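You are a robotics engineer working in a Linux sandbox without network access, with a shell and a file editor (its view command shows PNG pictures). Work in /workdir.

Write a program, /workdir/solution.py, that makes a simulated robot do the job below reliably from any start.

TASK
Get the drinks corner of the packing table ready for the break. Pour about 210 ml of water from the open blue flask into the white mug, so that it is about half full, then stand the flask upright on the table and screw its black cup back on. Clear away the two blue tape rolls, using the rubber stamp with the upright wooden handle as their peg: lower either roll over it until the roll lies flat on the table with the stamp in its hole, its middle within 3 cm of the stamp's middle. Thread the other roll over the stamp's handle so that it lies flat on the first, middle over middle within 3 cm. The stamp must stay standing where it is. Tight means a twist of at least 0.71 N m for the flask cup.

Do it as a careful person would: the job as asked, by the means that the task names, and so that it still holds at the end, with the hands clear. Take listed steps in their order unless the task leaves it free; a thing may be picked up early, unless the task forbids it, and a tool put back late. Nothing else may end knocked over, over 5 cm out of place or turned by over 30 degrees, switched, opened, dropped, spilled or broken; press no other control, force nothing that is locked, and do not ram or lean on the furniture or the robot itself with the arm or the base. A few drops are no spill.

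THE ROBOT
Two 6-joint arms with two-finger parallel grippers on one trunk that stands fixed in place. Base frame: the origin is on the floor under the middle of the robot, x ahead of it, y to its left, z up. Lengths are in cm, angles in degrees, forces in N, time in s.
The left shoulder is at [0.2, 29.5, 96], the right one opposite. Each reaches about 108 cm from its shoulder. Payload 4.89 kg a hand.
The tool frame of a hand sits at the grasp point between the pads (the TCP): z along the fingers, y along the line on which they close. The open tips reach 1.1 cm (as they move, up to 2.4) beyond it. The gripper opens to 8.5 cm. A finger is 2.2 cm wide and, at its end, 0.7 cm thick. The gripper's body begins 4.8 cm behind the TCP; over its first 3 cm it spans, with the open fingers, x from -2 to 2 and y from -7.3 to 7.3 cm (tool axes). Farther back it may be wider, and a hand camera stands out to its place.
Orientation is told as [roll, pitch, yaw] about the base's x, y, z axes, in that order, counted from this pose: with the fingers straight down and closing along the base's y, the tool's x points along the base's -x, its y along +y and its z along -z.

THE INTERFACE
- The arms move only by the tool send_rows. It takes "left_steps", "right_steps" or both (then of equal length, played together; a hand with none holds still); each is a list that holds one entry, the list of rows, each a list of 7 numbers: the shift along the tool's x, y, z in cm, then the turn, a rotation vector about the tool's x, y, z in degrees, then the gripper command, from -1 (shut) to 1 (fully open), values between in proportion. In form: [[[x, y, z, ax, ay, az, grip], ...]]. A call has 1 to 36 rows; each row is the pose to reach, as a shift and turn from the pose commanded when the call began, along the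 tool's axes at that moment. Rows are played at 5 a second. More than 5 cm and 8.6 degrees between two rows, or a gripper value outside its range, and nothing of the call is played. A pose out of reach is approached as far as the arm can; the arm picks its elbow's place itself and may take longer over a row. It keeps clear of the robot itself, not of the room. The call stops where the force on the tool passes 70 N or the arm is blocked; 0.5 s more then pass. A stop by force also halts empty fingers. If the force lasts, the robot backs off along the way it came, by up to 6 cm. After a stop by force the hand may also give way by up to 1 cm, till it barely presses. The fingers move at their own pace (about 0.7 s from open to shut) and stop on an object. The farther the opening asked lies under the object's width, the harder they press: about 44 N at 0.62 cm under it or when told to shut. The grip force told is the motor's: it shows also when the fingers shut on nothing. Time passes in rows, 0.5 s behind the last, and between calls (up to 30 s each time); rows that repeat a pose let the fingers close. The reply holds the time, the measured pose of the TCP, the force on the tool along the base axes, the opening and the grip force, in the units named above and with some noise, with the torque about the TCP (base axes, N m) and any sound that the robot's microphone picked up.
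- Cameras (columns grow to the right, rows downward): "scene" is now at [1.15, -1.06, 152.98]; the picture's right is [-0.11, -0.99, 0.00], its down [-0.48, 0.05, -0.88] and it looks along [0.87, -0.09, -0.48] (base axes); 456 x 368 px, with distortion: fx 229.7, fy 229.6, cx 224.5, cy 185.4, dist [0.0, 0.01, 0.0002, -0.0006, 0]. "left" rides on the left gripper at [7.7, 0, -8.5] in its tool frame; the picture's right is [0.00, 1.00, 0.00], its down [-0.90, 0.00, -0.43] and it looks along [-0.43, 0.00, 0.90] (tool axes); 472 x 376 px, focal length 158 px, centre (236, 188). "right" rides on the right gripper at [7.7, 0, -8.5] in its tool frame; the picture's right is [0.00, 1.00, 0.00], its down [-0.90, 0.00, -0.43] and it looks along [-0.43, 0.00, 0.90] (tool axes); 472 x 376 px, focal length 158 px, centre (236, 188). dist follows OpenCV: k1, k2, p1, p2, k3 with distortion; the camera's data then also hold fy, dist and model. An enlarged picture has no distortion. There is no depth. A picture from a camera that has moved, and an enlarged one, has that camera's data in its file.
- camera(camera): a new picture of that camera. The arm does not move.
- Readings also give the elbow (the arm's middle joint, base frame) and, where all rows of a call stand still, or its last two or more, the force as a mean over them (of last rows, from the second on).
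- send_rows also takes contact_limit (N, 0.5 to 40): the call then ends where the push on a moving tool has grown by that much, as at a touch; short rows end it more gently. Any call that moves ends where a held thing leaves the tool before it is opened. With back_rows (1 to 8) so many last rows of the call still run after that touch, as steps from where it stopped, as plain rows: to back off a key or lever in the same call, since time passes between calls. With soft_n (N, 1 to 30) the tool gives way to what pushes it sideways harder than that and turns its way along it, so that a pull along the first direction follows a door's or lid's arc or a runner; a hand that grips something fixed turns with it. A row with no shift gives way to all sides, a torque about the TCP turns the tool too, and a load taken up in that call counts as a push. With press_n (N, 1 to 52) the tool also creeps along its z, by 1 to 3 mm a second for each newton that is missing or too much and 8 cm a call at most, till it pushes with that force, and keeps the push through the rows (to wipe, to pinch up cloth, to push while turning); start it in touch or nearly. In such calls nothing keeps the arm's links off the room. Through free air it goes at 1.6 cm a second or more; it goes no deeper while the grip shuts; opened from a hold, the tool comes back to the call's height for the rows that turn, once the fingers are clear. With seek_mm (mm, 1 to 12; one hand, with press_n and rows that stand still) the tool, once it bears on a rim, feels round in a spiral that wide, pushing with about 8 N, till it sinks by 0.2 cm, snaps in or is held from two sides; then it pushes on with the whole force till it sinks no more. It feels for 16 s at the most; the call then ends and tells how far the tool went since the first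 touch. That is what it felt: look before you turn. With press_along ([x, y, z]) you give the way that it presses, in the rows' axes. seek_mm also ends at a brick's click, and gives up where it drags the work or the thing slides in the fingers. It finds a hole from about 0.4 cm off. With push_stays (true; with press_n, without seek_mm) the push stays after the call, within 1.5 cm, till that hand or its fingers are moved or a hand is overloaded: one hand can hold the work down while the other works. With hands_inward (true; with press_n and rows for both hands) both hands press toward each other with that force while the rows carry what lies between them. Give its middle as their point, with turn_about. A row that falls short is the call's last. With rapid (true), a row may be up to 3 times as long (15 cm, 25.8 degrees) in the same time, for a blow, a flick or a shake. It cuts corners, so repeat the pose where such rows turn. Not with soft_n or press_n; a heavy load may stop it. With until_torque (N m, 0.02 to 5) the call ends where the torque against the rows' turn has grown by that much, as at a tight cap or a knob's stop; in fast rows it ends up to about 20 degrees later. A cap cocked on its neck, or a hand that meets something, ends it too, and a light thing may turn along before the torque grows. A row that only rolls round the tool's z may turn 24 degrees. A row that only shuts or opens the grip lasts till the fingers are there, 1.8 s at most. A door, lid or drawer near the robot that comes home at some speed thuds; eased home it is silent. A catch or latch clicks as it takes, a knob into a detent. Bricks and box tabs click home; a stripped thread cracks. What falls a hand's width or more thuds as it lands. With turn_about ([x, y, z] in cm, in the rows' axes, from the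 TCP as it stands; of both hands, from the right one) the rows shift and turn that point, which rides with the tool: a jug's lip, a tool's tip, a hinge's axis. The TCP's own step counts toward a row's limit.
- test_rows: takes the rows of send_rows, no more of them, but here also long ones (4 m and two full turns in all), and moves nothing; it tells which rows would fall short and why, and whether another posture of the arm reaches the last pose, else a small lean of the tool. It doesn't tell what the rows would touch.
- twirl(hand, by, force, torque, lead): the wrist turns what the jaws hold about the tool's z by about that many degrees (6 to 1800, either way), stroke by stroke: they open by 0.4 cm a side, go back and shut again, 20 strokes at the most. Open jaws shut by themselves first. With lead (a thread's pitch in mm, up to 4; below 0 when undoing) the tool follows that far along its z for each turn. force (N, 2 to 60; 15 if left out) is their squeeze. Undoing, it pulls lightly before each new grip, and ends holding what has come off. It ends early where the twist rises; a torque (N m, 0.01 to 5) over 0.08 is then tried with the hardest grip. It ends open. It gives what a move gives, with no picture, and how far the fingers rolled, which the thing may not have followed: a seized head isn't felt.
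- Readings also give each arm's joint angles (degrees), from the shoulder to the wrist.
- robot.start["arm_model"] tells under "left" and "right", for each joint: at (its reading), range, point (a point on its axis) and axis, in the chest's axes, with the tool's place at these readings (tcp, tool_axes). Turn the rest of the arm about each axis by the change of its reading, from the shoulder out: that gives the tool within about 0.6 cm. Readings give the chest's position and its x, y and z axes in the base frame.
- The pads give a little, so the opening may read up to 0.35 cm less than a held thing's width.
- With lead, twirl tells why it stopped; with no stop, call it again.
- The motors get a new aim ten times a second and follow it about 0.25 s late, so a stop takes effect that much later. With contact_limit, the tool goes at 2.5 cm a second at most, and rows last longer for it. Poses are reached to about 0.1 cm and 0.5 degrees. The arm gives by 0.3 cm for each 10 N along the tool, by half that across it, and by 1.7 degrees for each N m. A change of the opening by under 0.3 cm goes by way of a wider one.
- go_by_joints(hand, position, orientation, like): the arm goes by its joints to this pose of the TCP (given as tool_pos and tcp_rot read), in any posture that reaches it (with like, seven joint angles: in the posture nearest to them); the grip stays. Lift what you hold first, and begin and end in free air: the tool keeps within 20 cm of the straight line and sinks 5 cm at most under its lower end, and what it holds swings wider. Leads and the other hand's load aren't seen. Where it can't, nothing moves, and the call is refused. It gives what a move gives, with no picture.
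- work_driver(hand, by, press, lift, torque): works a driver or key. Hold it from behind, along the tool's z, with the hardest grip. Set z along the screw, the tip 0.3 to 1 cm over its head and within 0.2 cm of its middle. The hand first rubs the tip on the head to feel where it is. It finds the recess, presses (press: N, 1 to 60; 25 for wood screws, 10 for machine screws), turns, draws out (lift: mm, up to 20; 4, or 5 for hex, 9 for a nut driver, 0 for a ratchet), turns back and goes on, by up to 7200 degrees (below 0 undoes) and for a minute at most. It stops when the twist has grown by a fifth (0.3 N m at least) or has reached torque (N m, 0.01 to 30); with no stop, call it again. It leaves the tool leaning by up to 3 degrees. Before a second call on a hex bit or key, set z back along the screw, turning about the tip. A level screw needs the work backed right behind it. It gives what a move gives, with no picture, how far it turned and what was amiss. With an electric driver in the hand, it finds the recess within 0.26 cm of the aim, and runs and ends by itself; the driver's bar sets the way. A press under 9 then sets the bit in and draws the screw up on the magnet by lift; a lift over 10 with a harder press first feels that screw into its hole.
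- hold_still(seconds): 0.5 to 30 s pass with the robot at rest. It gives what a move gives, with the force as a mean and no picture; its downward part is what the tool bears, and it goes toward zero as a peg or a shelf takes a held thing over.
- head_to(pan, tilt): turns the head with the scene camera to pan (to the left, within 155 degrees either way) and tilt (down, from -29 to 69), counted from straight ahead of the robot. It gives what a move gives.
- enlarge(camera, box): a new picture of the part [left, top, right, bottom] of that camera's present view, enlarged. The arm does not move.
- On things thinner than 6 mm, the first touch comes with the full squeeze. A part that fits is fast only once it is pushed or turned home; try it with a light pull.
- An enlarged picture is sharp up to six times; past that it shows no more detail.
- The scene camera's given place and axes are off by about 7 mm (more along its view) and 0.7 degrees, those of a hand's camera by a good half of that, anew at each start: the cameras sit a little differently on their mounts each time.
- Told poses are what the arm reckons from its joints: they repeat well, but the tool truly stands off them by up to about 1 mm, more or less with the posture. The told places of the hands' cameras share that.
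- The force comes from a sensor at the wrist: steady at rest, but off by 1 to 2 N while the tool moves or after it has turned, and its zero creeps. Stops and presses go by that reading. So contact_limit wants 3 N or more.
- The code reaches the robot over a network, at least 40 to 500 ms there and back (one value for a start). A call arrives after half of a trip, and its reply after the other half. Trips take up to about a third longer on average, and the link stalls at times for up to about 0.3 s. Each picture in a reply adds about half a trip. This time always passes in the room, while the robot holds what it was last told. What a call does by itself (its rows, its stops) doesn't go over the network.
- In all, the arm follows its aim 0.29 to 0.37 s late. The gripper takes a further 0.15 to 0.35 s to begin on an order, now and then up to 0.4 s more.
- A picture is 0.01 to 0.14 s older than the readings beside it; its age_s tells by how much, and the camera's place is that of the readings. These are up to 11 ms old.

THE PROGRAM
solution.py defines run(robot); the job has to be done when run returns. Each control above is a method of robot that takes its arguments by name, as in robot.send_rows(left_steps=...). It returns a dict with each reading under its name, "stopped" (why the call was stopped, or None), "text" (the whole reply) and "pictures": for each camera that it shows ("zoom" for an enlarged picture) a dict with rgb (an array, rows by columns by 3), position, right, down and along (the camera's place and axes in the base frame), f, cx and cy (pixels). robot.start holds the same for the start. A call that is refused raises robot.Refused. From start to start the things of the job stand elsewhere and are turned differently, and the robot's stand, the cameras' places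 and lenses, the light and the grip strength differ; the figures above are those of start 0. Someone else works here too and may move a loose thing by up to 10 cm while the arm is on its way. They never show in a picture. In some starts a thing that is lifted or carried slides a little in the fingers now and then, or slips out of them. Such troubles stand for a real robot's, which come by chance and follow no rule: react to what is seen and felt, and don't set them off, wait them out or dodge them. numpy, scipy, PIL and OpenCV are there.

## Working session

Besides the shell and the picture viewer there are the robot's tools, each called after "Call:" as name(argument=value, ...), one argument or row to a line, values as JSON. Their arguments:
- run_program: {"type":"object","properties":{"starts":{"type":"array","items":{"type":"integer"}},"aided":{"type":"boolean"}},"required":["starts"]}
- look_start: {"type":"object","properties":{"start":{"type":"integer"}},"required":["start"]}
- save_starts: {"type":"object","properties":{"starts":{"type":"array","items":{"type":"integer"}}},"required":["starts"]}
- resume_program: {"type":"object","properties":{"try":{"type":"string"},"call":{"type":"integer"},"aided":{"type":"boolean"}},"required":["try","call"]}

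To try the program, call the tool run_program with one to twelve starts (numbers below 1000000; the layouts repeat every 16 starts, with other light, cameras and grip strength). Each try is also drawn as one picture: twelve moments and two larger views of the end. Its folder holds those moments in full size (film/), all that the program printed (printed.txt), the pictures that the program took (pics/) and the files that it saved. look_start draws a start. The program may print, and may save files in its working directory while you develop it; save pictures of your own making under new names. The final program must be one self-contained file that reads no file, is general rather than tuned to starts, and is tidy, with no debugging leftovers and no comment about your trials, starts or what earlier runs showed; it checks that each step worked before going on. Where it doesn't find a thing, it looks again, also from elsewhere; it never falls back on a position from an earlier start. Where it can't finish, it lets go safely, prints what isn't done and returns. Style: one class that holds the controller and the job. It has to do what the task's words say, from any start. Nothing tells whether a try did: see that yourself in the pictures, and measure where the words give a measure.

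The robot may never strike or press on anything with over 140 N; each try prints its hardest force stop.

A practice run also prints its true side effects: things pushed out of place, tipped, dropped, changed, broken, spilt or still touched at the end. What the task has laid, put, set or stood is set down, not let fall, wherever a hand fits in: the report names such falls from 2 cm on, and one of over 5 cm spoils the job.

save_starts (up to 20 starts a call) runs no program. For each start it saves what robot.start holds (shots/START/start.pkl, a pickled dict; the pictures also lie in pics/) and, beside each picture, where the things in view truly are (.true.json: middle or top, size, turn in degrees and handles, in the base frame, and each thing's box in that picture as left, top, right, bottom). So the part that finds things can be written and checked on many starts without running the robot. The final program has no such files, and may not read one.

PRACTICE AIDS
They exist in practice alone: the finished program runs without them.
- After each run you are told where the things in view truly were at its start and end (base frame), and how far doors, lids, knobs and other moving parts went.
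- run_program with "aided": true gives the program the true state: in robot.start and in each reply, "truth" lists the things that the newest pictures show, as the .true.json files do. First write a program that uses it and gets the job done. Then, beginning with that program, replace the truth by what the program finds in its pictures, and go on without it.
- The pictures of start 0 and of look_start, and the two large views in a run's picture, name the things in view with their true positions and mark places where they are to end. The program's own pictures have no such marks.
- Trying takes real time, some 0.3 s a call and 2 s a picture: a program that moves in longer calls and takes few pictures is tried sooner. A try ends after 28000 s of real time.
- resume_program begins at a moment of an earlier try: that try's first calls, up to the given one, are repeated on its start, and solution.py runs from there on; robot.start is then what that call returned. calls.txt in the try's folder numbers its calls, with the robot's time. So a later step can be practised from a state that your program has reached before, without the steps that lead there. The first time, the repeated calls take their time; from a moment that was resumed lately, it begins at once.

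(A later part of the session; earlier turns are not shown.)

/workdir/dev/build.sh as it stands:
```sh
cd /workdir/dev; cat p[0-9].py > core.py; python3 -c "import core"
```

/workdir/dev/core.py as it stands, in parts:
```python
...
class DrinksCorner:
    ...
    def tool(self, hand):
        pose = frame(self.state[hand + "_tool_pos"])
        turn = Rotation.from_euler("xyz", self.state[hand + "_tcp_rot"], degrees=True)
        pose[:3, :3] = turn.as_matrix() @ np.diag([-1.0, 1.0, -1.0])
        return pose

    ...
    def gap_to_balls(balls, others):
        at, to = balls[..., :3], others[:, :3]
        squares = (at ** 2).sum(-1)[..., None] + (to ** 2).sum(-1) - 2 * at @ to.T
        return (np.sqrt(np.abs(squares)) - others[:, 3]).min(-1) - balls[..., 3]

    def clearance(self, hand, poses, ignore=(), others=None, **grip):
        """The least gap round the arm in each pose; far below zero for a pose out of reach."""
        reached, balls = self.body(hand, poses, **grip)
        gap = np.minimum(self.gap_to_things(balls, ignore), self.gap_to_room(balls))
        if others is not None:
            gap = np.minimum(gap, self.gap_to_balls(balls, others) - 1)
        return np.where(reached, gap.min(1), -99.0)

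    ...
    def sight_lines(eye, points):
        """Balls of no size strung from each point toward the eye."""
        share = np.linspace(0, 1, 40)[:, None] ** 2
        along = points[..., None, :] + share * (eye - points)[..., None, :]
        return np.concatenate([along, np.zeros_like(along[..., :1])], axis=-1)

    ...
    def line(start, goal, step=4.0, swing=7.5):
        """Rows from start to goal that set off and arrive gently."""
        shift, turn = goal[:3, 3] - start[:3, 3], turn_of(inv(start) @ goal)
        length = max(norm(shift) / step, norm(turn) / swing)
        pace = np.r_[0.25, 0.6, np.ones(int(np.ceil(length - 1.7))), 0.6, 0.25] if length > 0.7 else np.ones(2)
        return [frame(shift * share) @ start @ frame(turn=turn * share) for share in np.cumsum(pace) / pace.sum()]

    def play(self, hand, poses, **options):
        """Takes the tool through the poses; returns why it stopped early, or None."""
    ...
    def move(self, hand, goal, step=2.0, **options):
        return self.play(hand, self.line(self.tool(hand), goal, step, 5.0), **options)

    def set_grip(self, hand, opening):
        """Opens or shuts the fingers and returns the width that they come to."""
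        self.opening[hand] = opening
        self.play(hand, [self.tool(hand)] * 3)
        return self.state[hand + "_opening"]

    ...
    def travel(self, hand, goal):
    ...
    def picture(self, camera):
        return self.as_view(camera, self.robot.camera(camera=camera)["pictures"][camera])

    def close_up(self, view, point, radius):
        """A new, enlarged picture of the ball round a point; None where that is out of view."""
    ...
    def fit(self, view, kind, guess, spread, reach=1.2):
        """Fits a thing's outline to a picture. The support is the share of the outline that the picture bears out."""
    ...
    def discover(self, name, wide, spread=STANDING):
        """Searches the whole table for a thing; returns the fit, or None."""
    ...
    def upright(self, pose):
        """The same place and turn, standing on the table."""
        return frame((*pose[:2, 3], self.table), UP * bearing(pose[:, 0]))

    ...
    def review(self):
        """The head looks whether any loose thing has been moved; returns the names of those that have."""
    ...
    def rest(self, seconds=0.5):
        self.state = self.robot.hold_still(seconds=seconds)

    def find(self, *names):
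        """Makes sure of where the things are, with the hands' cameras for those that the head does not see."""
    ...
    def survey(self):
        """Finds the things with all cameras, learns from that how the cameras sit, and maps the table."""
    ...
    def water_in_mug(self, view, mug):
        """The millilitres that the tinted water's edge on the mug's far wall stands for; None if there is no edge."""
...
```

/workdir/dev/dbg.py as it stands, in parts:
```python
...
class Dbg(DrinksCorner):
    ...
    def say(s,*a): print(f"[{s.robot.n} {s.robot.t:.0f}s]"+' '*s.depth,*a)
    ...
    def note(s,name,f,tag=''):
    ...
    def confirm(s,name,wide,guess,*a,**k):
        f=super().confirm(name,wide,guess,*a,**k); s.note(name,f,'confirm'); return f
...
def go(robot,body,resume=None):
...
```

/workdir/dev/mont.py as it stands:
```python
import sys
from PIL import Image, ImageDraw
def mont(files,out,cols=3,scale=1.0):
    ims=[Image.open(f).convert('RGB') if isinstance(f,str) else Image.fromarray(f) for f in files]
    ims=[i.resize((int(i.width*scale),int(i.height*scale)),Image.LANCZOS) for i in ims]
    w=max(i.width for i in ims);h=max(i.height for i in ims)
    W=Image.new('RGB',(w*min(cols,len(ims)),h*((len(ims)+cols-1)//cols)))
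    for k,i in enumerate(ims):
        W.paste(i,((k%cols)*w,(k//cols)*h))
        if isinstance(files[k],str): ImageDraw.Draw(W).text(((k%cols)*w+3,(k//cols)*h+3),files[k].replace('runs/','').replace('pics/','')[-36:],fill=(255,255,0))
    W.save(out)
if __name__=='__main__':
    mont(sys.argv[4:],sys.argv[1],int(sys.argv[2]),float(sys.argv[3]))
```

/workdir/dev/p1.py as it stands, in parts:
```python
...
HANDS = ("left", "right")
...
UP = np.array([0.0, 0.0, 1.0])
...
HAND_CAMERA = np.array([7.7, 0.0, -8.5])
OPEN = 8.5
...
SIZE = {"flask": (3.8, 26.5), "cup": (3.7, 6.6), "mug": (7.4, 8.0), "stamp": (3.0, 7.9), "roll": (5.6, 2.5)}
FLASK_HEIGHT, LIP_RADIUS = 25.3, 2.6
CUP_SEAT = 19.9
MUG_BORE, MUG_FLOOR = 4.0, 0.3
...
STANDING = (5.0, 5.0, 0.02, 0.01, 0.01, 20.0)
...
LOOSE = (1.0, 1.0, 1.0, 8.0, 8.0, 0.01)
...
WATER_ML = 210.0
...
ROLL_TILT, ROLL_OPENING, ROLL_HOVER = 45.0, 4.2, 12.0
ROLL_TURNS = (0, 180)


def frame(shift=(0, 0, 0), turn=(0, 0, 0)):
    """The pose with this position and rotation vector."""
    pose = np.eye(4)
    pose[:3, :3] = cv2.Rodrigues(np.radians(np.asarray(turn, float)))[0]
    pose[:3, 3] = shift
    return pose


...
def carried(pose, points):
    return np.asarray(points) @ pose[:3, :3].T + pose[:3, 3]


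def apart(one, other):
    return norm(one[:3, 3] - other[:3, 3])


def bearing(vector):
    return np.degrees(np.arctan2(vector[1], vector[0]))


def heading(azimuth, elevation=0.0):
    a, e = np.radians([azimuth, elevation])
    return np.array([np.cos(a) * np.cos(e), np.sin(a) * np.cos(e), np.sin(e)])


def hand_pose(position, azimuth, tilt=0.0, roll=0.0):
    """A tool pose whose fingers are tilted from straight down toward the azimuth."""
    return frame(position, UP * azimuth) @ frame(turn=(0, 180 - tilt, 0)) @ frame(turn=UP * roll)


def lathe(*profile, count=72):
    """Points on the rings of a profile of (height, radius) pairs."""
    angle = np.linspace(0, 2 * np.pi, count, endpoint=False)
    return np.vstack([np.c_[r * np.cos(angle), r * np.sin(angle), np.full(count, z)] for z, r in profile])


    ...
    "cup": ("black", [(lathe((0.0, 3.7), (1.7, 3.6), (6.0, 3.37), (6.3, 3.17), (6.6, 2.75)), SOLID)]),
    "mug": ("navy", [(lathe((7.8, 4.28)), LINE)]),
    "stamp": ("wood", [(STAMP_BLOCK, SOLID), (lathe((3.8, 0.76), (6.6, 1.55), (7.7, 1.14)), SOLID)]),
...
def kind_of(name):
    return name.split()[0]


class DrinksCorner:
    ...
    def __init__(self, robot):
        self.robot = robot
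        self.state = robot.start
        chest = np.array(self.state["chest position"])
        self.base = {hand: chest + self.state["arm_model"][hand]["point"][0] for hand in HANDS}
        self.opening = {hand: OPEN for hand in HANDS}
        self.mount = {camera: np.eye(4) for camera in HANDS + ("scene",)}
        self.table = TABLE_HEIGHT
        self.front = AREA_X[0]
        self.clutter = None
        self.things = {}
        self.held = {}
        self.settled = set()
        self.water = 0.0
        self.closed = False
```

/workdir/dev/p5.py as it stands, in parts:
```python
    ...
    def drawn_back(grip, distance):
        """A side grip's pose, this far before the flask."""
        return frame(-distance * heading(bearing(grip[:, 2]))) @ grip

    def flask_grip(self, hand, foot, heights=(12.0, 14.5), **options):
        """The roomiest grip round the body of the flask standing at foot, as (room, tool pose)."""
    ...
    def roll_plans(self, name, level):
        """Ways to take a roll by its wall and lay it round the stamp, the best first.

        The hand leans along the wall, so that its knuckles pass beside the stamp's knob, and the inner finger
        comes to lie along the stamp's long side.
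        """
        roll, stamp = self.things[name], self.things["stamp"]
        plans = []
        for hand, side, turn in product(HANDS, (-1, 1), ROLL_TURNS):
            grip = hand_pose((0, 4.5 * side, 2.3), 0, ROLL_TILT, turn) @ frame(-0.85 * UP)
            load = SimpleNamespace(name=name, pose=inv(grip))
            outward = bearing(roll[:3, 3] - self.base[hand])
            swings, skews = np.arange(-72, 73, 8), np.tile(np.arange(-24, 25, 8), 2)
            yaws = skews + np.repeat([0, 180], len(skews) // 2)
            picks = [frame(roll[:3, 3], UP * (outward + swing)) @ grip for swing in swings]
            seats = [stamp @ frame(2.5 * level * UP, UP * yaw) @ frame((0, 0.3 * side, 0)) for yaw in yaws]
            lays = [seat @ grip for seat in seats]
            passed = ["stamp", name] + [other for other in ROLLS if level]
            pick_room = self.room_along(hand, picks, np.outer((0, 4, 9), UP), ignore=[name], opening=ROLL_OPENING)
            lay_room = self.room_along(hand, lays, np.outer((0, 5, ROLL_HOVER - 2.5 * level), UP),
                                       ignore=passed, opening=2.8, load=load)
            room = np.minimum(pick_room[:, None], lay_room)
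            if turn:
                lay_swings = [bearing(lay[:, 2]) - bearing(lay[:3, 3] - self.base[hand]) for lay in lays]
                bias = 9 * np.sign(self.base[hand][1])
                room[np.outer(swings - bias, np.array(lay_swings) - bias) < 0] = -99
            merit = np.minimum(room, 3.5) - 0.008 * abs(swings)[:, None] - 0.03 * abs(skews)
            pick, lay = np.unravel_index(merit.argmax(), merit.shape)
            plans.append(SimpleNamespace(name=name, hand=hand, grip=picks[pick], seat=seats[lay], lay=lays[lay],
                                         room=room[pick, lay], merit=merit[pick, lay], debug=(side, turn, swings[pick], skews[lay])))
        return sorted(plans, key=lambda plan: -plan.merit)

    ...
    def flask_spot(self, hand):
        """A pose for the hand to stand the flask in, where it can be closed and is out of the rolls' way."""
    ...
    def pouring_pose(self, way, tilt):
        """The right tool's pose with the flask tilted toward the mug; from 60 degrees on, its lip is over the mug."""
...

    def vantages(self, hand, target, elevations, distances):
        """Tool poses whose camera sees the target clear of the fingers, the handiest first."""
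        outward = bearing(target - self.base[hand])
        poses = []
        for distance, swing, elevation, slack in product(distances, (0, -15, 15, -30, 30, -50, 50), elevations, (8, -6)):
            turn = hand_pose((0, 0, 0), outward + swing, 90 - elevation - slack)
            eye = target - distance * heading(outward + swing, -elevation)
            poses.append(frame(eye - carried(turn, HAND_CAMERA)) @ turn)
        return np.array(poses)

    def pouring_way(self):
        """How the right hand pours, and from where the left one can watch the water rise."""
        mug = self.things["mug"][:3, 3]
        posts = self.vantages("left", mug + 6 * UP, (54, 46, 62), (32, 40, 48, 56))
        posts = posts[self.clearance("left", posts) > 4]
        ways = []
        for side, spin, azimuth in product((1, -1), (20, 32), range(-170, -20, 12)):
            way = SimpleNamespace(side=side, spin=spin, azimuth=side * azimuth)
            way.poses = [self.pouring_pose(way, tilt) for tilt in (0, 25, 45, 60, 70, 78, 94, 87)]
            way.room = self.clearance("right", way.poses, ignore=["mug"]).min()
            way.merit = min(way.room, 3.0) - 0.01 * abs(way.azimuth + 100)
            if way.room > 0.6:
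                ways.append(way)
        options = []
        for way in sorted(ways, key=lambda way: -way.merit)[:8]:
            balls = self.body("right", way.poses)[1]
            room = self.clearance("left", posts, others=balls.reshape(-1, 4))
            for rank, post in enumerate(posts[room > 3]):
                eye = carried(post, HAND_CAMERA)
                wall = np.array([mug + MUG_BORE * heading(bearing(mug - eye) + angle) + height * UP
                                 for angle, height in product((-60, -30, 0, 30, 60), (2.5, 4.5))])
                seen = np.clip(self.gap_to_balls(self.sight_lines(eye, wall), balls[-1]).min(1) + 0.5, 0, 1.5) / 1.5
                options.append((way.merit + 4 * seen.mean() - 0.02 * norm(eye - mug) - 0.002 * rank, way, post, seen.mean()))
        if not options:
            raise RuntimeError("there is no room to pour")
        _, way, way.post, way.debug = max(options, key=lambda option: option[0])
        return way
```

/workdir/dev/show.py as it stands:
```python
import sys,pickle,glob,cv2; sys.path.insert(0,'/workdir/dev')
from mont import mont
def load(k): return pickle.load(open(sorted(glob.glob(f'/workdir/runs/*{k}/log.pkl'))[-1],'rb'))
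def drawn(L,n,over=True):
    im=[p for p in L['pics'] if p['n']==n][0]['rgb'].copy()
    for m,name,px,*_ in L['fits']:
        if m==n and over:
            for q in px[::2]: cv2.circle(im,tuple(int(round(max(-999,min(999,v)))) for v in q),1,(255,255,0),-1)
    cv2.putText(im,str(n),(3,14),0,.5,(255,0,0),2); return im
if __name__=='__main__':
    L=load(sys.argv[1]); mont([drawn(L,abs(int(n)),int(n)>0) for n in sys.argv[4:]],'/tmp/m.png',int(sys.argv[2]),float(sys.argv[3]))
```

View /tmp/m.png

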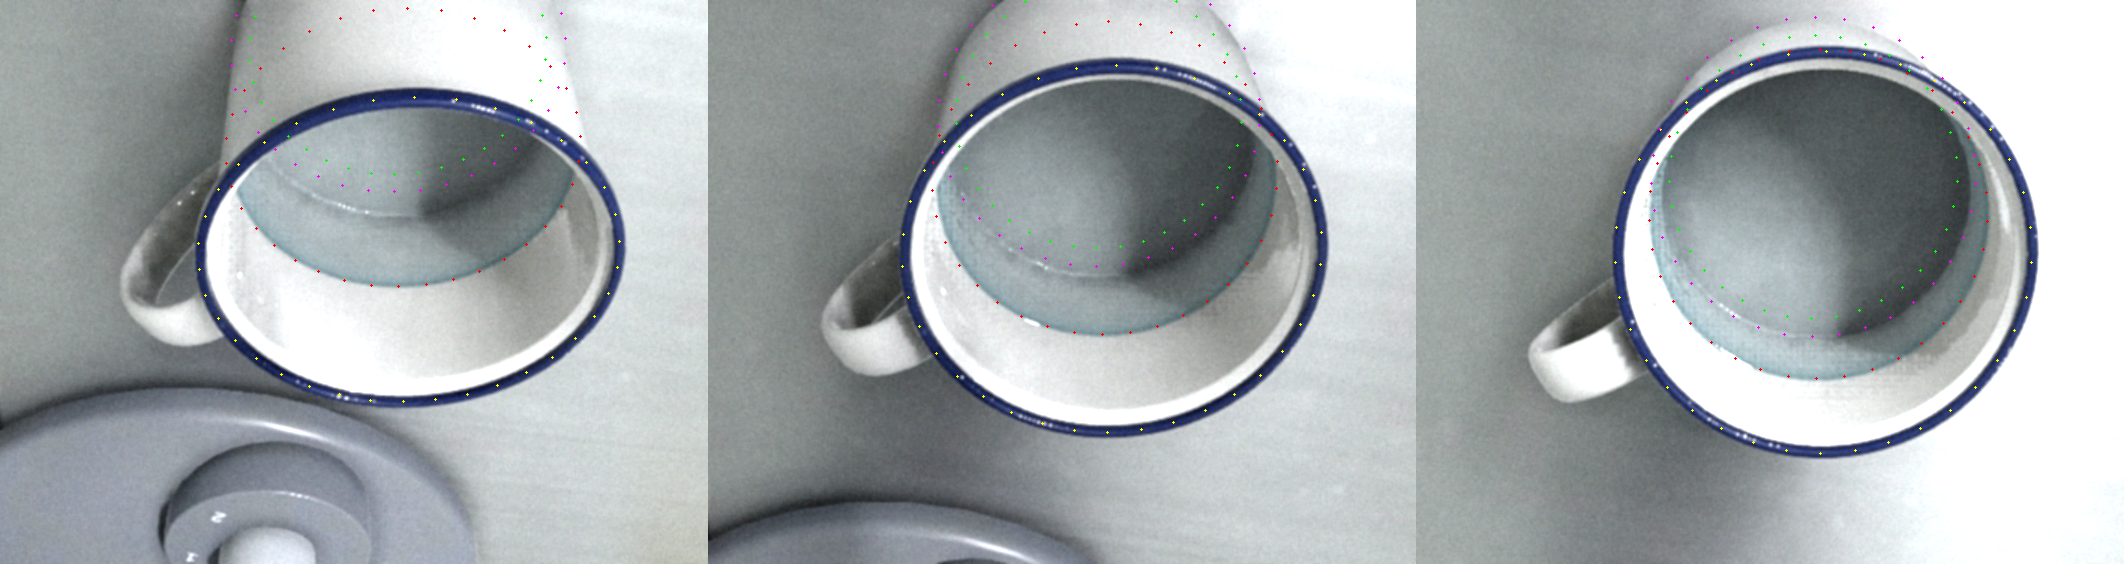

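```bash
cd /workdir/dev && python3 - <<'E'
import re
p=open('p1.py').read()
p=p.replace('lathe((7.8, 4.28))','lathe((7.8, 4.35))').replace('ROLL_TURNS = (0, 180)\n','ATTEMPTS = 6\n')
p=p.replace('FLASK_HEIGHT, LIP_RADIUS','GRIP_WIDTH = {"flask": 7.4, "cup": 7.25, "roll": 1.9}\nFLASK_HEIGHT, LIP_RADIUS',1)
p=p.replace("        self.held = {}\n","        self.held = {}\n        self.way_out = {}\n")
open('p1.py','w').write(p)
p=open('p5.py').read()
p=p[:p.index('    def vantages')]+'''    def pouring_way(self):
        """The direction of pouring that leaves most room round the arm and lets the head see into the mug."""
        mug, eye = self.things["mug"][:3, 3], self.eye(self.picture("scene"))[:3, 3]
        wall = np.array([mug + MUG_BORE * heading(bearing(mug - eye) + angle) + 4.5 * UP for angle in (-50, 0, 50)])
        ways = []
        for side, spin, azimuth in product((-1, 1), (12, 22, 32, 45), range(-170, -10, 8)):
            way = SimpleNamespace(side=side, spin=spin, azimuth=side * azimuth)
            poses = [self.pouring_pose(way, tilt) for tilt in (0, 25, 45, 60, 70, 78, 94, 87)]
            room = self.clearance("right", poses, ignore=["mug"]).min()
            if room > 0.6:
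                sight = self.gap_to_balls(self.sight_lines(eye, wall), self.body("right", poses[-1:])[1][0]).min()
                ways.append((min(room, 6.0) + 1.5 * min(sight, 2.0) - 0.04 * spin, way))
        if not ways:
            raise RuntimeError("there is no room to pour")
        return max(ways, key=lambda entry: entry[0])[1]

'''
p=p.replace("for hand, side, turn in product(HANDS, (-1, 1), ROLL_TURNS):","for hand, side in product(HANDS, (-1, 1)):").replace("ROLL_TILT, turn) @","ROLL_TILT) @")
a=p.index("            if turn:\n"); b=p.index("            merit = np.minimum(room, 3.5) - 0.008")
p=p[:a]+p[b:]
p=p.replace(", debug=(side, turn, swings[pick], skews[lay])","")
open('p5.py','w').write(p)
E
cat > p6.py <<'E'
    # ---------------------------------------------------------------- handling the things

    def check_place(self, name, *cameras):
        """Refines a thing's place with the first camera that sees it; it must not have been moved."""
        known, wides = self.things[name], []
        found = None
        for camera in cameras:
            if not found:
                wides.append(self.picture(camera))
                found = self.confirm(name, wides[-1], known, least=0.5)
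        for wide in wides:
            found = found or self.discover(name, wide)
        if not found:
            raise RuntimeError(f"the {kind_of(name)} is not to be seen in its place")
        self.things[name] = self.upright(found.pose)
        if apart(found.pose, known) > 1.2:
            raise RuntimeError(f"the {kind_of(name)} is no longer where it was")

    def reach_for(self, hand, name, stages, opening):
        """Takes the open hand through the stages to a thing, looking at it from each, and grips it in the last."""
        planned = self.things[name][:3, 3]

        def aimed(stage):
            return frame(self.things[name][:3, 3] - planned) @ stage

        self.opening[hand] = opening
        self.travel(hand, stages[0])
        self.way_out[hand] = stages[0]
        for stage in stages[1:] + stages[-1:]:
            self.check_place(name, hand, "scene")
            if self.move(hand, aimed(stage), contact_limit=6):
                raise RuntimeError(f"the hand touched something on its way to the {kind_of(name)}")
        if abs(self.set_grip(hand, 0) - GRIP_WIDTH[kind_of(name)]) > 0.6:
            self.set_grip(hand, opening)
            raise RuntimeError(f"the fingers missed the {kind_of(name)}")

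    def take(self, hand, name, stages, opening, rise):
        self.reach_for(hand, name, stages, opening)
        grip = self.tool(hand)
        thing = frame(self.things[name][:3, 3], UP * bearing(grip[:, 2]))
        self.held[hand] = SimpleNamespace(name=name, pose=inv(grip) @ thing, origin=thing, opening=opening)
        self.move(hand, frame(rise * UP) @ grip, step=1.2)
        self.check_load(hand)
        del self.way_out[hand]

    def has_lost_load(self, hand):
        return self.state[hand + "_opening"] < GRIP_WIDTH[kind_of(self.held[hand].name)] - 0.9

    def check_load(self, hand, tolerance=0.0):
        """Looks how the held thing sits in the fingers; True if it has slid by more than the tolerance."""
        load = self.held[hand]
        kind, wide = kind_of(load.name), self.picture(hand)
        expected = self.tool(hand) @ load.pose
        found = max((self.fit(wide, kind, expected, LOOSE, reach) for reach in (0.6, 1.2, 2.4)),
                    key=lambda found: found.support)
        self.note(load.name, found, "in hand")
        if self.has_lost_load(hand) or found.support < 0.3:
            raise RuntimeError(f"the {kind} has slipped")
        ends = [0 * UP, SIZE[kind][1] * UP]
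        slid = norm(carried(found.pose, ends) - carried(expected, ends), axis=1).max() > tolerance
        if slid:
            load.pose = inv(self.tool(hand)) @ found.pose
        return slid

    def holding_at(self, hand, pose):
        """The tool pose that brings the held thing to this pose."""
        return pose @ inv(self.held[hand].pose)

    def lower_onto(self, hand, seat):
        """Lowers the held thing from just above its seat until it bears; returns how high above the seat that is."""
        goal = frame(-0.8 * UP) @ self.holding_at(hand, seat)
        if not self.move(hand, goal, step=0.2, contact_limit=4) or self.has_lost_load(hand):
            raise RuntimeError(f"the {kind_of(self.held[hand].name)} found nothing to bear on")
        return (self.tool(hand) @ self.held[hand].pose)[2, 3] - seat[2, 3]

    def release(self, hand, opening, way_out):
        load = self.held.pop(hand)
        pose = self.tool(hand) @ load.pose
        self.things[load.name] = frame(pose[:3, 3])
        self.way_out[hand] = way_out
        self.set_grip(hand, opening)

    def withdraw(self, hand):
        if hand in self.way_out:
            self.move(hand, self.way_out.pop(hand), step=1.5)

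    # ---------------------------------------------------------------- the water

    def take_flask(self, hand):
        room, grip = self.flask_grip(hand, self.things["flask"][:3, 3])
        if room < 0.3:
            raise RuntimeError("there is no room to grip the flask")
        self.take(hand, "flask", [self.drawn_back(grip, distance) for distance in (10, 5, 0)], OPEN, rise=4)

    def tilt_flask(self, way, goal):
        count = int(abs(goal - way.tilt) / 3.5) + 1
        shares = np.sin(np.linspace(0, np.pi / 2, count + 1)[1:]) ** 2
        poses = [self.pouring_pose(way, way.tilt + share * (goal - way.tilt)) for share in shares]
        way.tilt = goal
        if self.play("right", self.line(self.tool("right"), poses[0])[:-1] + poses):
            raise RuntimeError("the flask could not be tilted freely")

    def mug_view(self):
        """A close view of the mug, which must still stand where the water is aimed."""
        mug = self.things["mug"]
        view = self.close_up(self.picture("scene"), carried(mug, 6 * UP), 6)
        found = self.fit(view, "mug", mug, STANDING, 0.8)
        self.note("mug", found, "watch")
        if found.support < 0.3 or apart(found.pose, mug) > 0.8:
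            raise RuntimeError("the mug is no longer where it was")
        return found

    def pour(self):
        """Tilts the flask over the mug little by little, while the head watches the water rise."""
        if "right" not in self.held:
            self.find("flask", "mug")
            self.take_flask("right")
        way = self.pouring_way()
        way.tilt = 0.0
        self.travel("right", self.pouring_pose(way, 0))
        self.check_load("right")
        self.check_place("mug", "scene")
        try:
            for tilt in (55, 72):
                self.tilt_flask(way, tilt)
                self.check_load("right", 0.6)
                self.mug_view()
            self.rest(1.0)
            unpoured = self.state["right_mean force"][2] - self.water / 102
            while self.water < WATER_ML - 7:
                if way.tilt > 100:
                    raise RuntimeError("the flask has run dry")
                self.tilt_flask(way, way.tilt + (2.0 if way.tilt < 80 else np.clip((WATER_ML - self.water) / 70, 0.15, 1)))
                self.rest(2.0)
                self.rest(1.0)
                mug = self.mug_view()
                seen = self.water_in_mug(mug.view, mug.pose)
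                weighed = 102 * (self.state["right_mean force"][2] - unpoured)
                self.say("LEVEL", round(way.tilt, 2), seen, round(weighed), self.debug_level, self.state["right_torque"], mug.view.n)
                self.water = max(weighed - 10, 0)
                self.check_load("right", 1.0)
        finally:
            if not self.has_lost_load("right"):
                self.tilt_flask(way, 0)

    def stand_flask(self, hand="right"):
        if hand in self.held:
            self.review()
            grip = self.flask_spot(hand)
            spot = frame((*grip[:2, 3], self.table), UP * bearing(grip[:, 2]))
            self.travel(hand, frame(3 * UP) @ self.holding_at(hand, spot))
            self.check_load(hand)
            self.move(hand, frame(0.8 * UP) @ self.holding_at(hand, spot), step=1.0)
            high = self.lower_onto(hand, spot)
            self.say("flask down at", high, self.state[hand + "_force"])
            self.release(hand, OPEN, self.drawn_back(self.tool(hand), 10))
            self.withdraw(hand)
            self.check_place("flask", hand, "scene")
        self.find("flask")

E
sh build.sh; cd ..; cat > solution.py <<'E'
import sys; sys.path.insert(0,'/workdir/dev')
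from dbg import *
def body(c):
    c.survey(); c.pour(); c.stand_flask()
    mug=c.things['mug']; out=bearing(mug[:3,3]-c.base['right'])
    R=hand_pose((0,0,0),out,18); c.travel('right',frame(mug[:3,3]+6*UP-30*heading(out,-48)-carried(R,HAND_CAMERA))@R); c.rest()
    f=c.confirm('mug',c.picture('right'),mug); c.say('FINAL',c.water_in_mug(f.view,f.pose),c.debug_level)
def run(robot): go(robot,body)
E
```

```text
(no output)
```

Call:
run_program(
  starts=[18,19],
  aided=true,
)

```text
start 18: the program ran to its end; ended at 219 s after 243 calls; force stops 0; side effects: none; picture: runs/013_start18/film.png
truly, at the start (base frame, cm): vacuum flask middle [79.2, -18.8, 102.6], turned -73.0 degrees; enamel mug middle [85.1, -34.3, 94.0], turned 37.0 degrees; packing table top top [92.8, 38.0, 90.0], turned -90.0 degrees; masking tape middle [89.3, 6.3, 91.2], turned 91.0 degrees; masking tape middle [95.5, -13.2, 91.2], turned -75.0 degrees
truly, at the end (base frame, cm): vacuum flask middle [65.7, -24.7, 102.6], turned -79.0 degrees; enamel mug middle [85.1, -34.3, 94.0], turned 37.0 degrees; packing table top top [92.8, 38.0, 90.0], turned -90.0 degrees; masking tape middle [89.3, 6.3, 91.2], turned 91.0 degrees; masking tape middle [95.5, -13.2, 91.2], turned -75.0 degrees; desk fan vanes middle [107.8, -39.1, 116.5], turned to 0.0 degrees (shut 0.0, open 180.0); desk fan speed dial middle [105.1, -38.4, 94.7], turned to 0.0 degrees (shut 0.0, open 120.0); desk fan middle [111.9, -40.2, 109.9], turned -105.0 degrees
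truly, parts that move: sandal strap turns from 0 (shut) to 125 (open) degrees: -0 at the start, -0 to -0 on the way, -0 at the end; sandal strap turns from 0 (shut) to 125 (open) degrees: -0 at the start, -0 to -0 on the way, -0 at the end; desk fan vanes turns from 0 (shut) to 180 (open) degrees: 0 at the start, 0 to 0 on the way, 0 at the end; desk fan speed dial turns from 0 (shut) to 120 (open) degrees: 0 at the start, 0 to 0 on the way, 0 at the end; sandal strap turns from 0 (shut) to 125 (open) degrees: -0 at the start, -0 to -0 on the way, -0 at the end

start 19: the program ran to its end; ended at 200 s after 236 calls; force stops 0; side effects: none; picture: runs/013_start19/film.png
truly, at the start (base frame, cm): vacuum flask middle [57.8, -9.0, 102.6], turned 8.0 degrees; enamel mug middle [64.3, -42.6, 94.0], turned -82.0 degrees; packing table top top [87.8, 38.0, 90.0], turned -90.0 degrees; masking tape middle [89.1, 24.3, 91.2], turned -4.0 degrees; masking tape middle [85.9, -15.6, 91.2], turned 70.0 degrees; flask cup middle [63.0, 5.0, 93.3], turned 180.0 degrees
truly, at the end (base frame, cm): vacuum flask middle [78.3, -30.7, 102.6], turned -29.0 degrees; enamel mug middle [64.3, -42.6, 94.0], turned -82.0 degrees; packing table top top [87.8, 38.0, 90.0], turned -90.0 degrees; masking tape middle [89.1, 24.3, 91.2], turned -4.0 degrees; masking tape middle [85.9, -15.6, 91.2], turned 70.0 degrees
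truly, parts that move: sandal strap turns from 0 (shut) to 125 (open) degrees: -0 at the start, -0 to -0 on the way, -0 at the end; sandal strap turns from 0 (shut) to 125 (open) degrees: -0 at the start, -0 to -0 on the way, -0 at the end; sandal strap turns from 0 (shut) to 125 (open) degrees: -0 at the start, -0 to -0 on the way, -0 at the end; desk fan vanes turns from 0 (shut) to 180 (open) degrees: 0 at the start, 0 to 0 on the way, 0 at the end; desk fan speed dial turns from 0 (shut) to 120 (open) degrees: 0 at the start, 0 to 0 on the way, 0 at the end; spray bottle trigger turns from 0 (shut) to 20 (open) degrees: -0 at the start, -0 to -0 on the way, -0 at the end
```

```bash
cd /workdir && sed -n '/> pour$/,$p' runs/013_start18/out.txt | cut -c1-190
```

```text
[81 57s] > pour
[81 57s]  > find flask mug
[81 57s]   > travel left [ 35.    50.   129.99] lean 180.0
[81 57s]   > travel right [ 35.   -50.   129.99] lean 180.0
[81 57s]   > review
[83 57s]    confirm flask scene [ 79.21 -18.92  89.9 ] lean 0.0 yaw -0 sup 0.76 err [ 0.01 -0.12 -0.05]
[84 57s]    confirm cup scene [68.1   4.84 89.9 ] lean 0.0 yaw -0 sup 1.00 
[85 57s]    confirm mug scene [ 84.1  -35.36  89.9 ] lean 0.0 yaw 0 sup 0.76 err [-1.   -1.06 -0.1 ]
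[86 57s]    confirm stamp scene [67.84 24.11 89.9 ] lean 0.0 yaw 0 sup 0.72 
[87 57s]    confirm roll 1 scene [89.37  6.21 89.9 ] lean 0.0 yaw 0 sup 1.00 err [ 0.07 -0.09 -0.05]
[88 57s]    confirm roll 2 scene [ 95.58 -13.29  89.91] lean 0.0 yaw 0 sup 0.89 err [ 0.08 -0.09 -0.04]
[88 57s]  > take_flask right
[88 57s]   > take right flask  8.5
[88 57s]    > travel right [ 69.72 -21.93 101.9 ] lean 118.0
[91 64s]    confirm flask right [ 79.46 -18.94  89.91] lean 0.0 yaw -0 sup 0.75 err [ 0.26 -0.14 -0.04]
[94 68s]    confirm flask right [ 79.43 -18.96  89.91] lean 0.0 yaw -0 sup 0.71 err [ 0.23 -0.16 -0.04]
[97 71s]    confirm flask right [ 79.35 -18.98  89.91] lean 0.0 yaw -0 sup 0.71 err [ 0.15 -0.18 -0.04]
[101 76s]    in hand flask right [ 79.35 -19.27  94.04] lean 0.8 yaw 18 sup 0.65 err [ 0.16 -0.13  0.09]
[101 76s]  > pouring_way
[102 76s]  > travel right [ 84.11 -50.76 111.74] lean 117.6
[104 82s]  in hand flask right [ 83.93 -51.04  99.79] lean 0.6 yaw -0 sup 0.65 err [ 0.24 -0.21  0.14]
[106 82s]  confirm mug scene [ 84.09 -35.37  89.9 ] lean 0.0 yaw 0 sup 0.75 err [-1.01 -1.07 -0.1 ]
[108 86s]  in hand flask right [ 84.12 -60.34  97.9 ] lean 54.5 yaw 12 sup 0.71 err [ 0.23 -0.04  0.14]
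[110 86s]  watch mug scene [ 84.1  -35.36  89.9 ] lean 0.0 yaw 0 sup 0.74 err [-1.   -1.06 -0.1 ]
[112 89s]  in hand flask right [ 84.1  -62.17  97.82] lean 71.6 yaw 7 sup 0.68 err [0.23 0.04 0.2 ]
[114 89s]  watch mug scene [ 84.1  -35.35  89.9 ] lean 0.0 yaw 0 sup 0.75 err [-1.   -1.05 -0.1 ]
[120 96s]  watch mug scene [ 84.1  -35.36  89.9 ] lean 0.0 yaw 0 sup 0.75 err [-1.   -1.06 -0.1 ]
[120 96s]  LEVEL 74.0 None -4 (np.float64(0.006556488218761626), np.float64(3.5400000000000027)) [0.25, 0.2, -0.19] 120
[121 96s]  in hand flask right [ 84.14 -62.33  97.99] lean 74.0 yaw 7 sup 0.67 err [0.2  0.13 0.18]
[126 102s]  watch mug scene [ 84.1  -35.36  89.9 ] lean 0.0 yaw 0 sup 0.75 err [-1.   -1.06 -0.1 ]
[126 102s]  LEVEL 76.0 None -22 (np.float64(0.00516965855722842), np.float64(3.5800000000000027)) [0.22, 0.14, -0.19] 126
[127 102s]  in hand flask right [ 84.15 -62.48  97.89] lean 75.2 yaw 6 sup 0.66 err [0.18 0.05 0.22]
[132 108s]  watch mug scene [ 84.09 -35.35  89.9 ] lean 0.0 yaw 0 sup 0.75 err [-1.01 -1.05 -0.1 ]
[132 108s]  LEVEL 78.0 None -17 (np.float64(0.004394268167429957), np.float64(3.820000000000003)) [0.25, 0.18, -0.14] 132
[133 108s]  in hand flask right [ 84.12 -62.65  98.09] lean 77.9 yaw 5 sup 0.65 err [0.13 0.12 0.24]
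[138 114s]  watch mug scene [ 84.09 -35.35  89.9 ] lean 0.0 yaw 0 sup 0.75 err [-1.01 -1.05 -0.1 ]
[138 114s]  LEVEL 80.0 None -78 (np.float64(0.005778451760609944), np.float64(3.6200000000000028)) [0.2, 0.09, -0.18] 138
[139 114s]  in hand flask right [ 84.19 -62.74  98.9 ] lean 78.6 yaw 6 sup 0.65 err [0.08 0.05 0.31]
[144 120s]  watch mug scene [ 84.09 -35.35  89.9 ] lean 0.0 yaw 0 sup 0.75 err [-1.01 -1.05 -0.1 ]
[144 120s]  LEVEL 81.0 None -58 (np.float64(0.005406988991631402), np.float64(3.780000000000003)) [0.23, 0.12, -0.14] 144
[145 120s]  in hand flask right [ 84.24 -62.75  99.33] lean 79.8 yaw 6 sup 0.67 err [0.01 0.   0.26]
[150 126s]  watch mug scene [ 84.09 -35.35  89.9 ] lean 0.0 yaw 0 sup 0.75 err [-1.01 -1.05 -0.1 ]
[150 126s]  LEVEL 82.0 None -33 (np.float64(0.005092199643452962), np.float64(3.860000000000003)) [0.25, 0.19, -0.15] 150
[151 126s]  in hand flask right [ 84.23 -62.7   99.69] lean 80.6 yaw 5 sup 0.68 err [-0.    0.08  0.24]
[156 132s]  watch mug scene [ 84.08 -35.35  89.9 ] lean 0.0 yaw 0 sup 0.75 err [-1.02 -1.05 -0.1 ]
[156 132s]  LEVEL 83.0 None -34 (np.float64(0.005464203429944588), np.float64(3.980000000000003)) [0.19, 0.13, -0.19] 156
[157 132s]  in hand flask right [ 84.21 -62.78 100.27] lean 81.8 yaw 5 sup 0.72 err [-0.    0.04  0.28]
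[162 138s]  watch mug scene [ 84.08 -35.35  89.9 ] lean 0.0 yaw 0 sup 0.73 err [-1.02 -1.05 -0.1 ]
[162 138s]  LEVEL 84.0 None 35 (np.float64(0.0070073485374450685), np.float64(3.5000000000000027)) [0.19, 0.15, -0.19] 162
[163 138s]  in hand flask right [ 84.22 -62.83 100.73] lean 82.9 yaw 4 sup 0.69 err [0.   0.12 0.3 ]
[168 143s]  watch mug scene [ 84.08 -35.35  89.9 ] lean 0.0 yaw 0 sup 0.75 err [-1.02 -1.05 -0.1 ]
[168 143s]  LEVEL 85.0 None 37 (np.float64(0.004939658888455095), np.float64(3.780000000000003)) [0.2, 0.15, -0.16] 168
[169 143s]  in hand flask right [ 84.26 -62.72 101.01] lean 83.4 yaw 4 sup 0.67 err [-0.01  0.14  0.26]
[174 149s]  watch mug scene [ 84.08 -35.35  89.9 ] lean 0.0 yaw 0 sup 0.74 err [-1.02 -1.05 -0.1 ]
[174 149s]  LEVEL 86.0 None 46 (np.float64(0.005849032490341751), np.float64(3.740000000000003)) [0.14, 0.12, -0.15] 174
[175 149s]  in hand flask right [ 84.2  -62.8  101.65] lean 85.3 yaw 3 sup 0.64 err [0.04 0.1  0.19]
[180 155s]  watch mug scene [ 84.09 -35.34  89.9 ] lean 0.0 yaw 0 sup 0.75 err [-1.01 -1.04 -0.1 ]
[180 155s]  LEVEL 87.0 None 88 (np.float64(0.0056570710674408945), np.float64(3.900000000000003)) [0.18, 0.14, -0.13] 180
[181 155s]  in hand flask right [ 84.17 -62.76 102.07] lean 86.4 yaw 2 sup 0.64 err [0.18 0.16 0.16]
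[186 161s]  watch mug scene [ 84.09 -35.34  89.9 ] lean 0.0 yaw 0 sup 0.74 err [-1.01 -1.04 -0.1 ]
[186 161s]  LEVEL 88.0 168.34006607271675 108 (np.float64(0.05137300968170166), np.float64(3.660000000000003)) [0.13, 0.12, -0.2] 186
[187 161s]  in hand flask right [ 84.26 -62.66 102.58] lean 87.5 yaw 2 sup 0.65 err [0.14 0.17 0.13]
[192 167s]  watch mug scene [ 84.1  -35.35  89.9 ] lean 0.0 yaw 0 sup 0.74 err [-1.   -1.05 -0.1 ]
[192 167s]  LEVEL 89.0 195.70920985472762 168 (np.float64(0.05029131592930974), np.float64(4.180000000000003)) [0.18, 0.13, -0.14] 192
[193 167s]  in hand flask right [ 84.21 -62.7  102.85] lean 88.0 yaw 2 sup 0.65 err [0.03 0.13 0.2 ]
[198 173s]  watch mug scene [ 84.1  -35.35  89.9 ] lean 0.0 yaw 0 sup 0.74 err [-1.   -1.05 -0.1 ]
[198 173s]  LEVEL 89.74 224.73093936350847 210 (np.float64(0.05013085426168239), np.float64(4.780000000000004)) [0.16, 0.16, -0.15] 198
[199 173s]  in hand flask right [ 84.22 -62.65 103.33] lean 89.2 yaw 1 sup 0.64 err [0.09 0.1  0.21]
[204 179s]  watch mug scene [ 84.11 -35.35  89.9 ] lean 0.0 yaw 0 sup 0.75 err [-0.99 -1.05 -0.1 ]
[204 179s]  LEVEL 89.89 231.30744816061545 187 (np.float64(0.050934825624738424), np.float64(4.900000000000004)) [0.14, 0.12, -0.13] 204
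[205 179s]  in hand flask right [ 84.24 -62.62 103.44] lean 89.2 yaw 1 sup 0.64 err [0.13 0.13 0.22]
[210 184s]  watch mug scene [ 84.11 -35.35  89.9 ] lean 0.0 yaw 0 sup 0.75 err [-0.99 -1.05 -0.1 ]
[210 184s]  LEVEL 90.36 241.31876861767225 239 (np.float64(0.048705074022401054), np.float64(5.100000000000004)) [0.17, 0.18, -0.17] 210
[211 184s]  in hand flask right [ 84.18 -62.76 103.48] lean 89.4 yaw 1 sup 0.65 err [0.13 0.08 0.22]
[212 191s] > stand_flask
[212 191s]  > review
[214 191s]   confirm cup scene [68.09  4.84 89.9 ] lean 0.0 yaw -0 sup 1.00 
[215 191s]   confirm mug scene [ 84.12 -35.37  89.9 ] lean 0.0 yaw 0 sup 0.76 err [-0.98 -1.07 -0.1 ]
[216 191s]   confirm stamp scene [67.84 24.11 89.9 ] lean 0.0 yaw 0 sup 0.71 
[217 191s]   confirm roll 1 scene [89.37  6.2  89.9 ] lean 0.0 yaw 0 sup 1.00 err [ 0.07 -0.1  -0.05]
[218 191s]   confirm roll 2 scene [ 95.58 -13.29  89.9 ] lean 0.0 yaw 0 sup 0.99 err [ 0.08 -0.09 -0.05]
[218 191s]  > flask_spot right
[218 191s]  > travel right [ 65.62 -24.7  104.72] lean 117.0
[220 197s]  in hand flask right [ 65.81 -24.8   92.49] lean 0.6 yaw 16 sup 0.68 err [ 0.19 -0.16  0.14]
   [222] send_rows STOP stopped in row 7 (right hand): the force on the tool changed by as much as was asked; the commanded pose now l
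[222 201s]  flask down at 0.23744817266619123 [0.6, 0.3, -4.0]
[226 205s]  confirm flask right [ 65.85 -24.87  90.13] lean 0.0 yaw -0 sup 0.70 err [ 0.15 -0.17  0.18]
[226 205s]  > find flask
[226 205s]   > travel left [ 35.    50.   129.99] lean 180.0
[226 205s]   > travel right [ 35.   -50.   129.99] lean 180.0
[227 209s]   > review
[229 209s]    confirm flask scene [ 65.71 -24.83  89.9 ] lean 0.0 yaw -0 sup 0.85 err [ 0.01 -0.13 -0.05]
[230 209s]    confirm cup scene [68.1   4.84 89.9 ] lean 0.0 yaw -0 sup 1.00 
[231 209s]    confirm mug NOT SEEN
[235 209s]    confirm mug NOT SEEN
[236 209s]    confirm mug NOT SEEN
[237 209s]    confirm stamp scene [67.85 24.11 89.9 ] lean 0.0 yaw 0 sup 0.73 
[238 209s]    confirm roll 1 scene [89.37  6.21 89.9 ] lean 0.0 yaw 0 sup 1.00 err [ 0.07 -0.09 -0.05]
[239 209s]    confirm roll 2 scene [ 95.58 -13.29  89.9 ] lean 0.0 yaw 0 sup 0.99 err [ 0.08 -0.09 -0.05]
[239 209s] > travel right [ 74.01 -36.23 112.49] lean 162.0
[243 218s] confirm mug right [ 84.04 -35.41  89.9 ] lean 0.0 yaw 0 sup 0.91 err [-1.06 -1.11 -0.1 ]
[243 218s] FINAL 248.44918855119292 (np.float64(0.09075190145758134), np.float64(5.220000000000004))
[243 218s] END cpu 17
```

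```bash
cd /workdir && grep -E "LEVEL|FINAL|down at|!!|STOP" runs/013_start19/out.txt | sed 's/np.float64//g' | cut -c1-150; python3 - <<'E'
import sys; sys.path.insert(0,'dev')
from show import *
import re
ims=[]
for k in ('013_start18','013_start19'):
    L=load(k); ns=[int(l.split()[-1]) for l in open(f'runs/{k}/out.txt') if 'LEVEL' in l]
    ims+=[drawn(L,n,0) for n in [ns[0]]+ns[9:14]]+[drawn(L,L['pics'][-1]['n']),drawn(L,ns[-1]+1)]
mont(ims,'/tmp/m.png',4)
E
```

```text
[130 98s]  LEVEL 74.0 None 15 ((0.004711146448172775), (4.3800000000000034)) [0.37, 0.09, -0.02] 130
[136 103s]  LEVEL 76.0 None -22 ((0.004824053233777973), (6.380000000000005)) [0.36, 0.08, 0.02] 136
[142 109s]  LEVEL 78.0 None 78 ((0.004858183860778809), (2.3400000000000016)) [0.42, 0.17, 0.02] 142
[148 114s]  LEVEL 80.0 None -22 ((0.004694551229476929), (2.3000000000000016)) [0.33, 0.04, 0.04] 148
[154 120s]  LEVEL 81.0 None -64 ((0.005494944254557292), (3.900000000000003)) [0.34, 0.01, 0.13] 154
[160 126s]  LEVEL 82.0 None 31 ((0.004809184129848037), (3.740000000000003)) [0.4, 0.11, 0.1] 160
[166 131s]  LEVEL 83.0 None -30 ((0.004337791989489299), (3.660000000000003)) [0.29, 0.04, 0.0] 166
[172 137s]  LEVEL 84.0 None 23 ((0.003958675206876269), (4.3800000000000034)) [0.34, 0.13, 0.03] 172
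[178 143s]  LEVEL 85.0 None 60 ((0.004285688059670585), (3.1800000000000024)) [0.28, 0.08, 0.02] 178
[184 148s]  LEVEL 86.0 None 128 ((0.00644044280052185), (2.3800000000000017)) [0.3, 0.2, -0.06] 184
[190 154s]  LEVEL 87.0 109.7965425251228 126 ((0.05034195184707642), (2.4600000000000017)) [0.26, 0.15, -0.07] 190
[196 159s]  LEVEL 88.0 135.30153067342604 137 ((0.049960167177261844), (2.980000000000002)) [0.23, 0.11, 0.09] 196
[202 165s]  LEVEL 89.0 175.92480675665155 203 ((0.05905281702677409), (3.820000000000003)) [0.21, 0.16, -0.08] 202
[208 170s]  LEVEL 89.24 184.27490010214427 220 ((0.05289923383834514), (3.980000000000003)) [0.23, 0.18, 0.04] 208
   [220] send_rows STOP stopped in row 9 (right hand): the force on the tool changed by as much as was asked; the commanded pose now l
[220 187s]  flask down at -0.005801596082875449 [-0.9, -0.3, -2.6]
[236 200s] FINAL 191.70610354274234 ((0.09246384258001623), (4.100000000000003))
```

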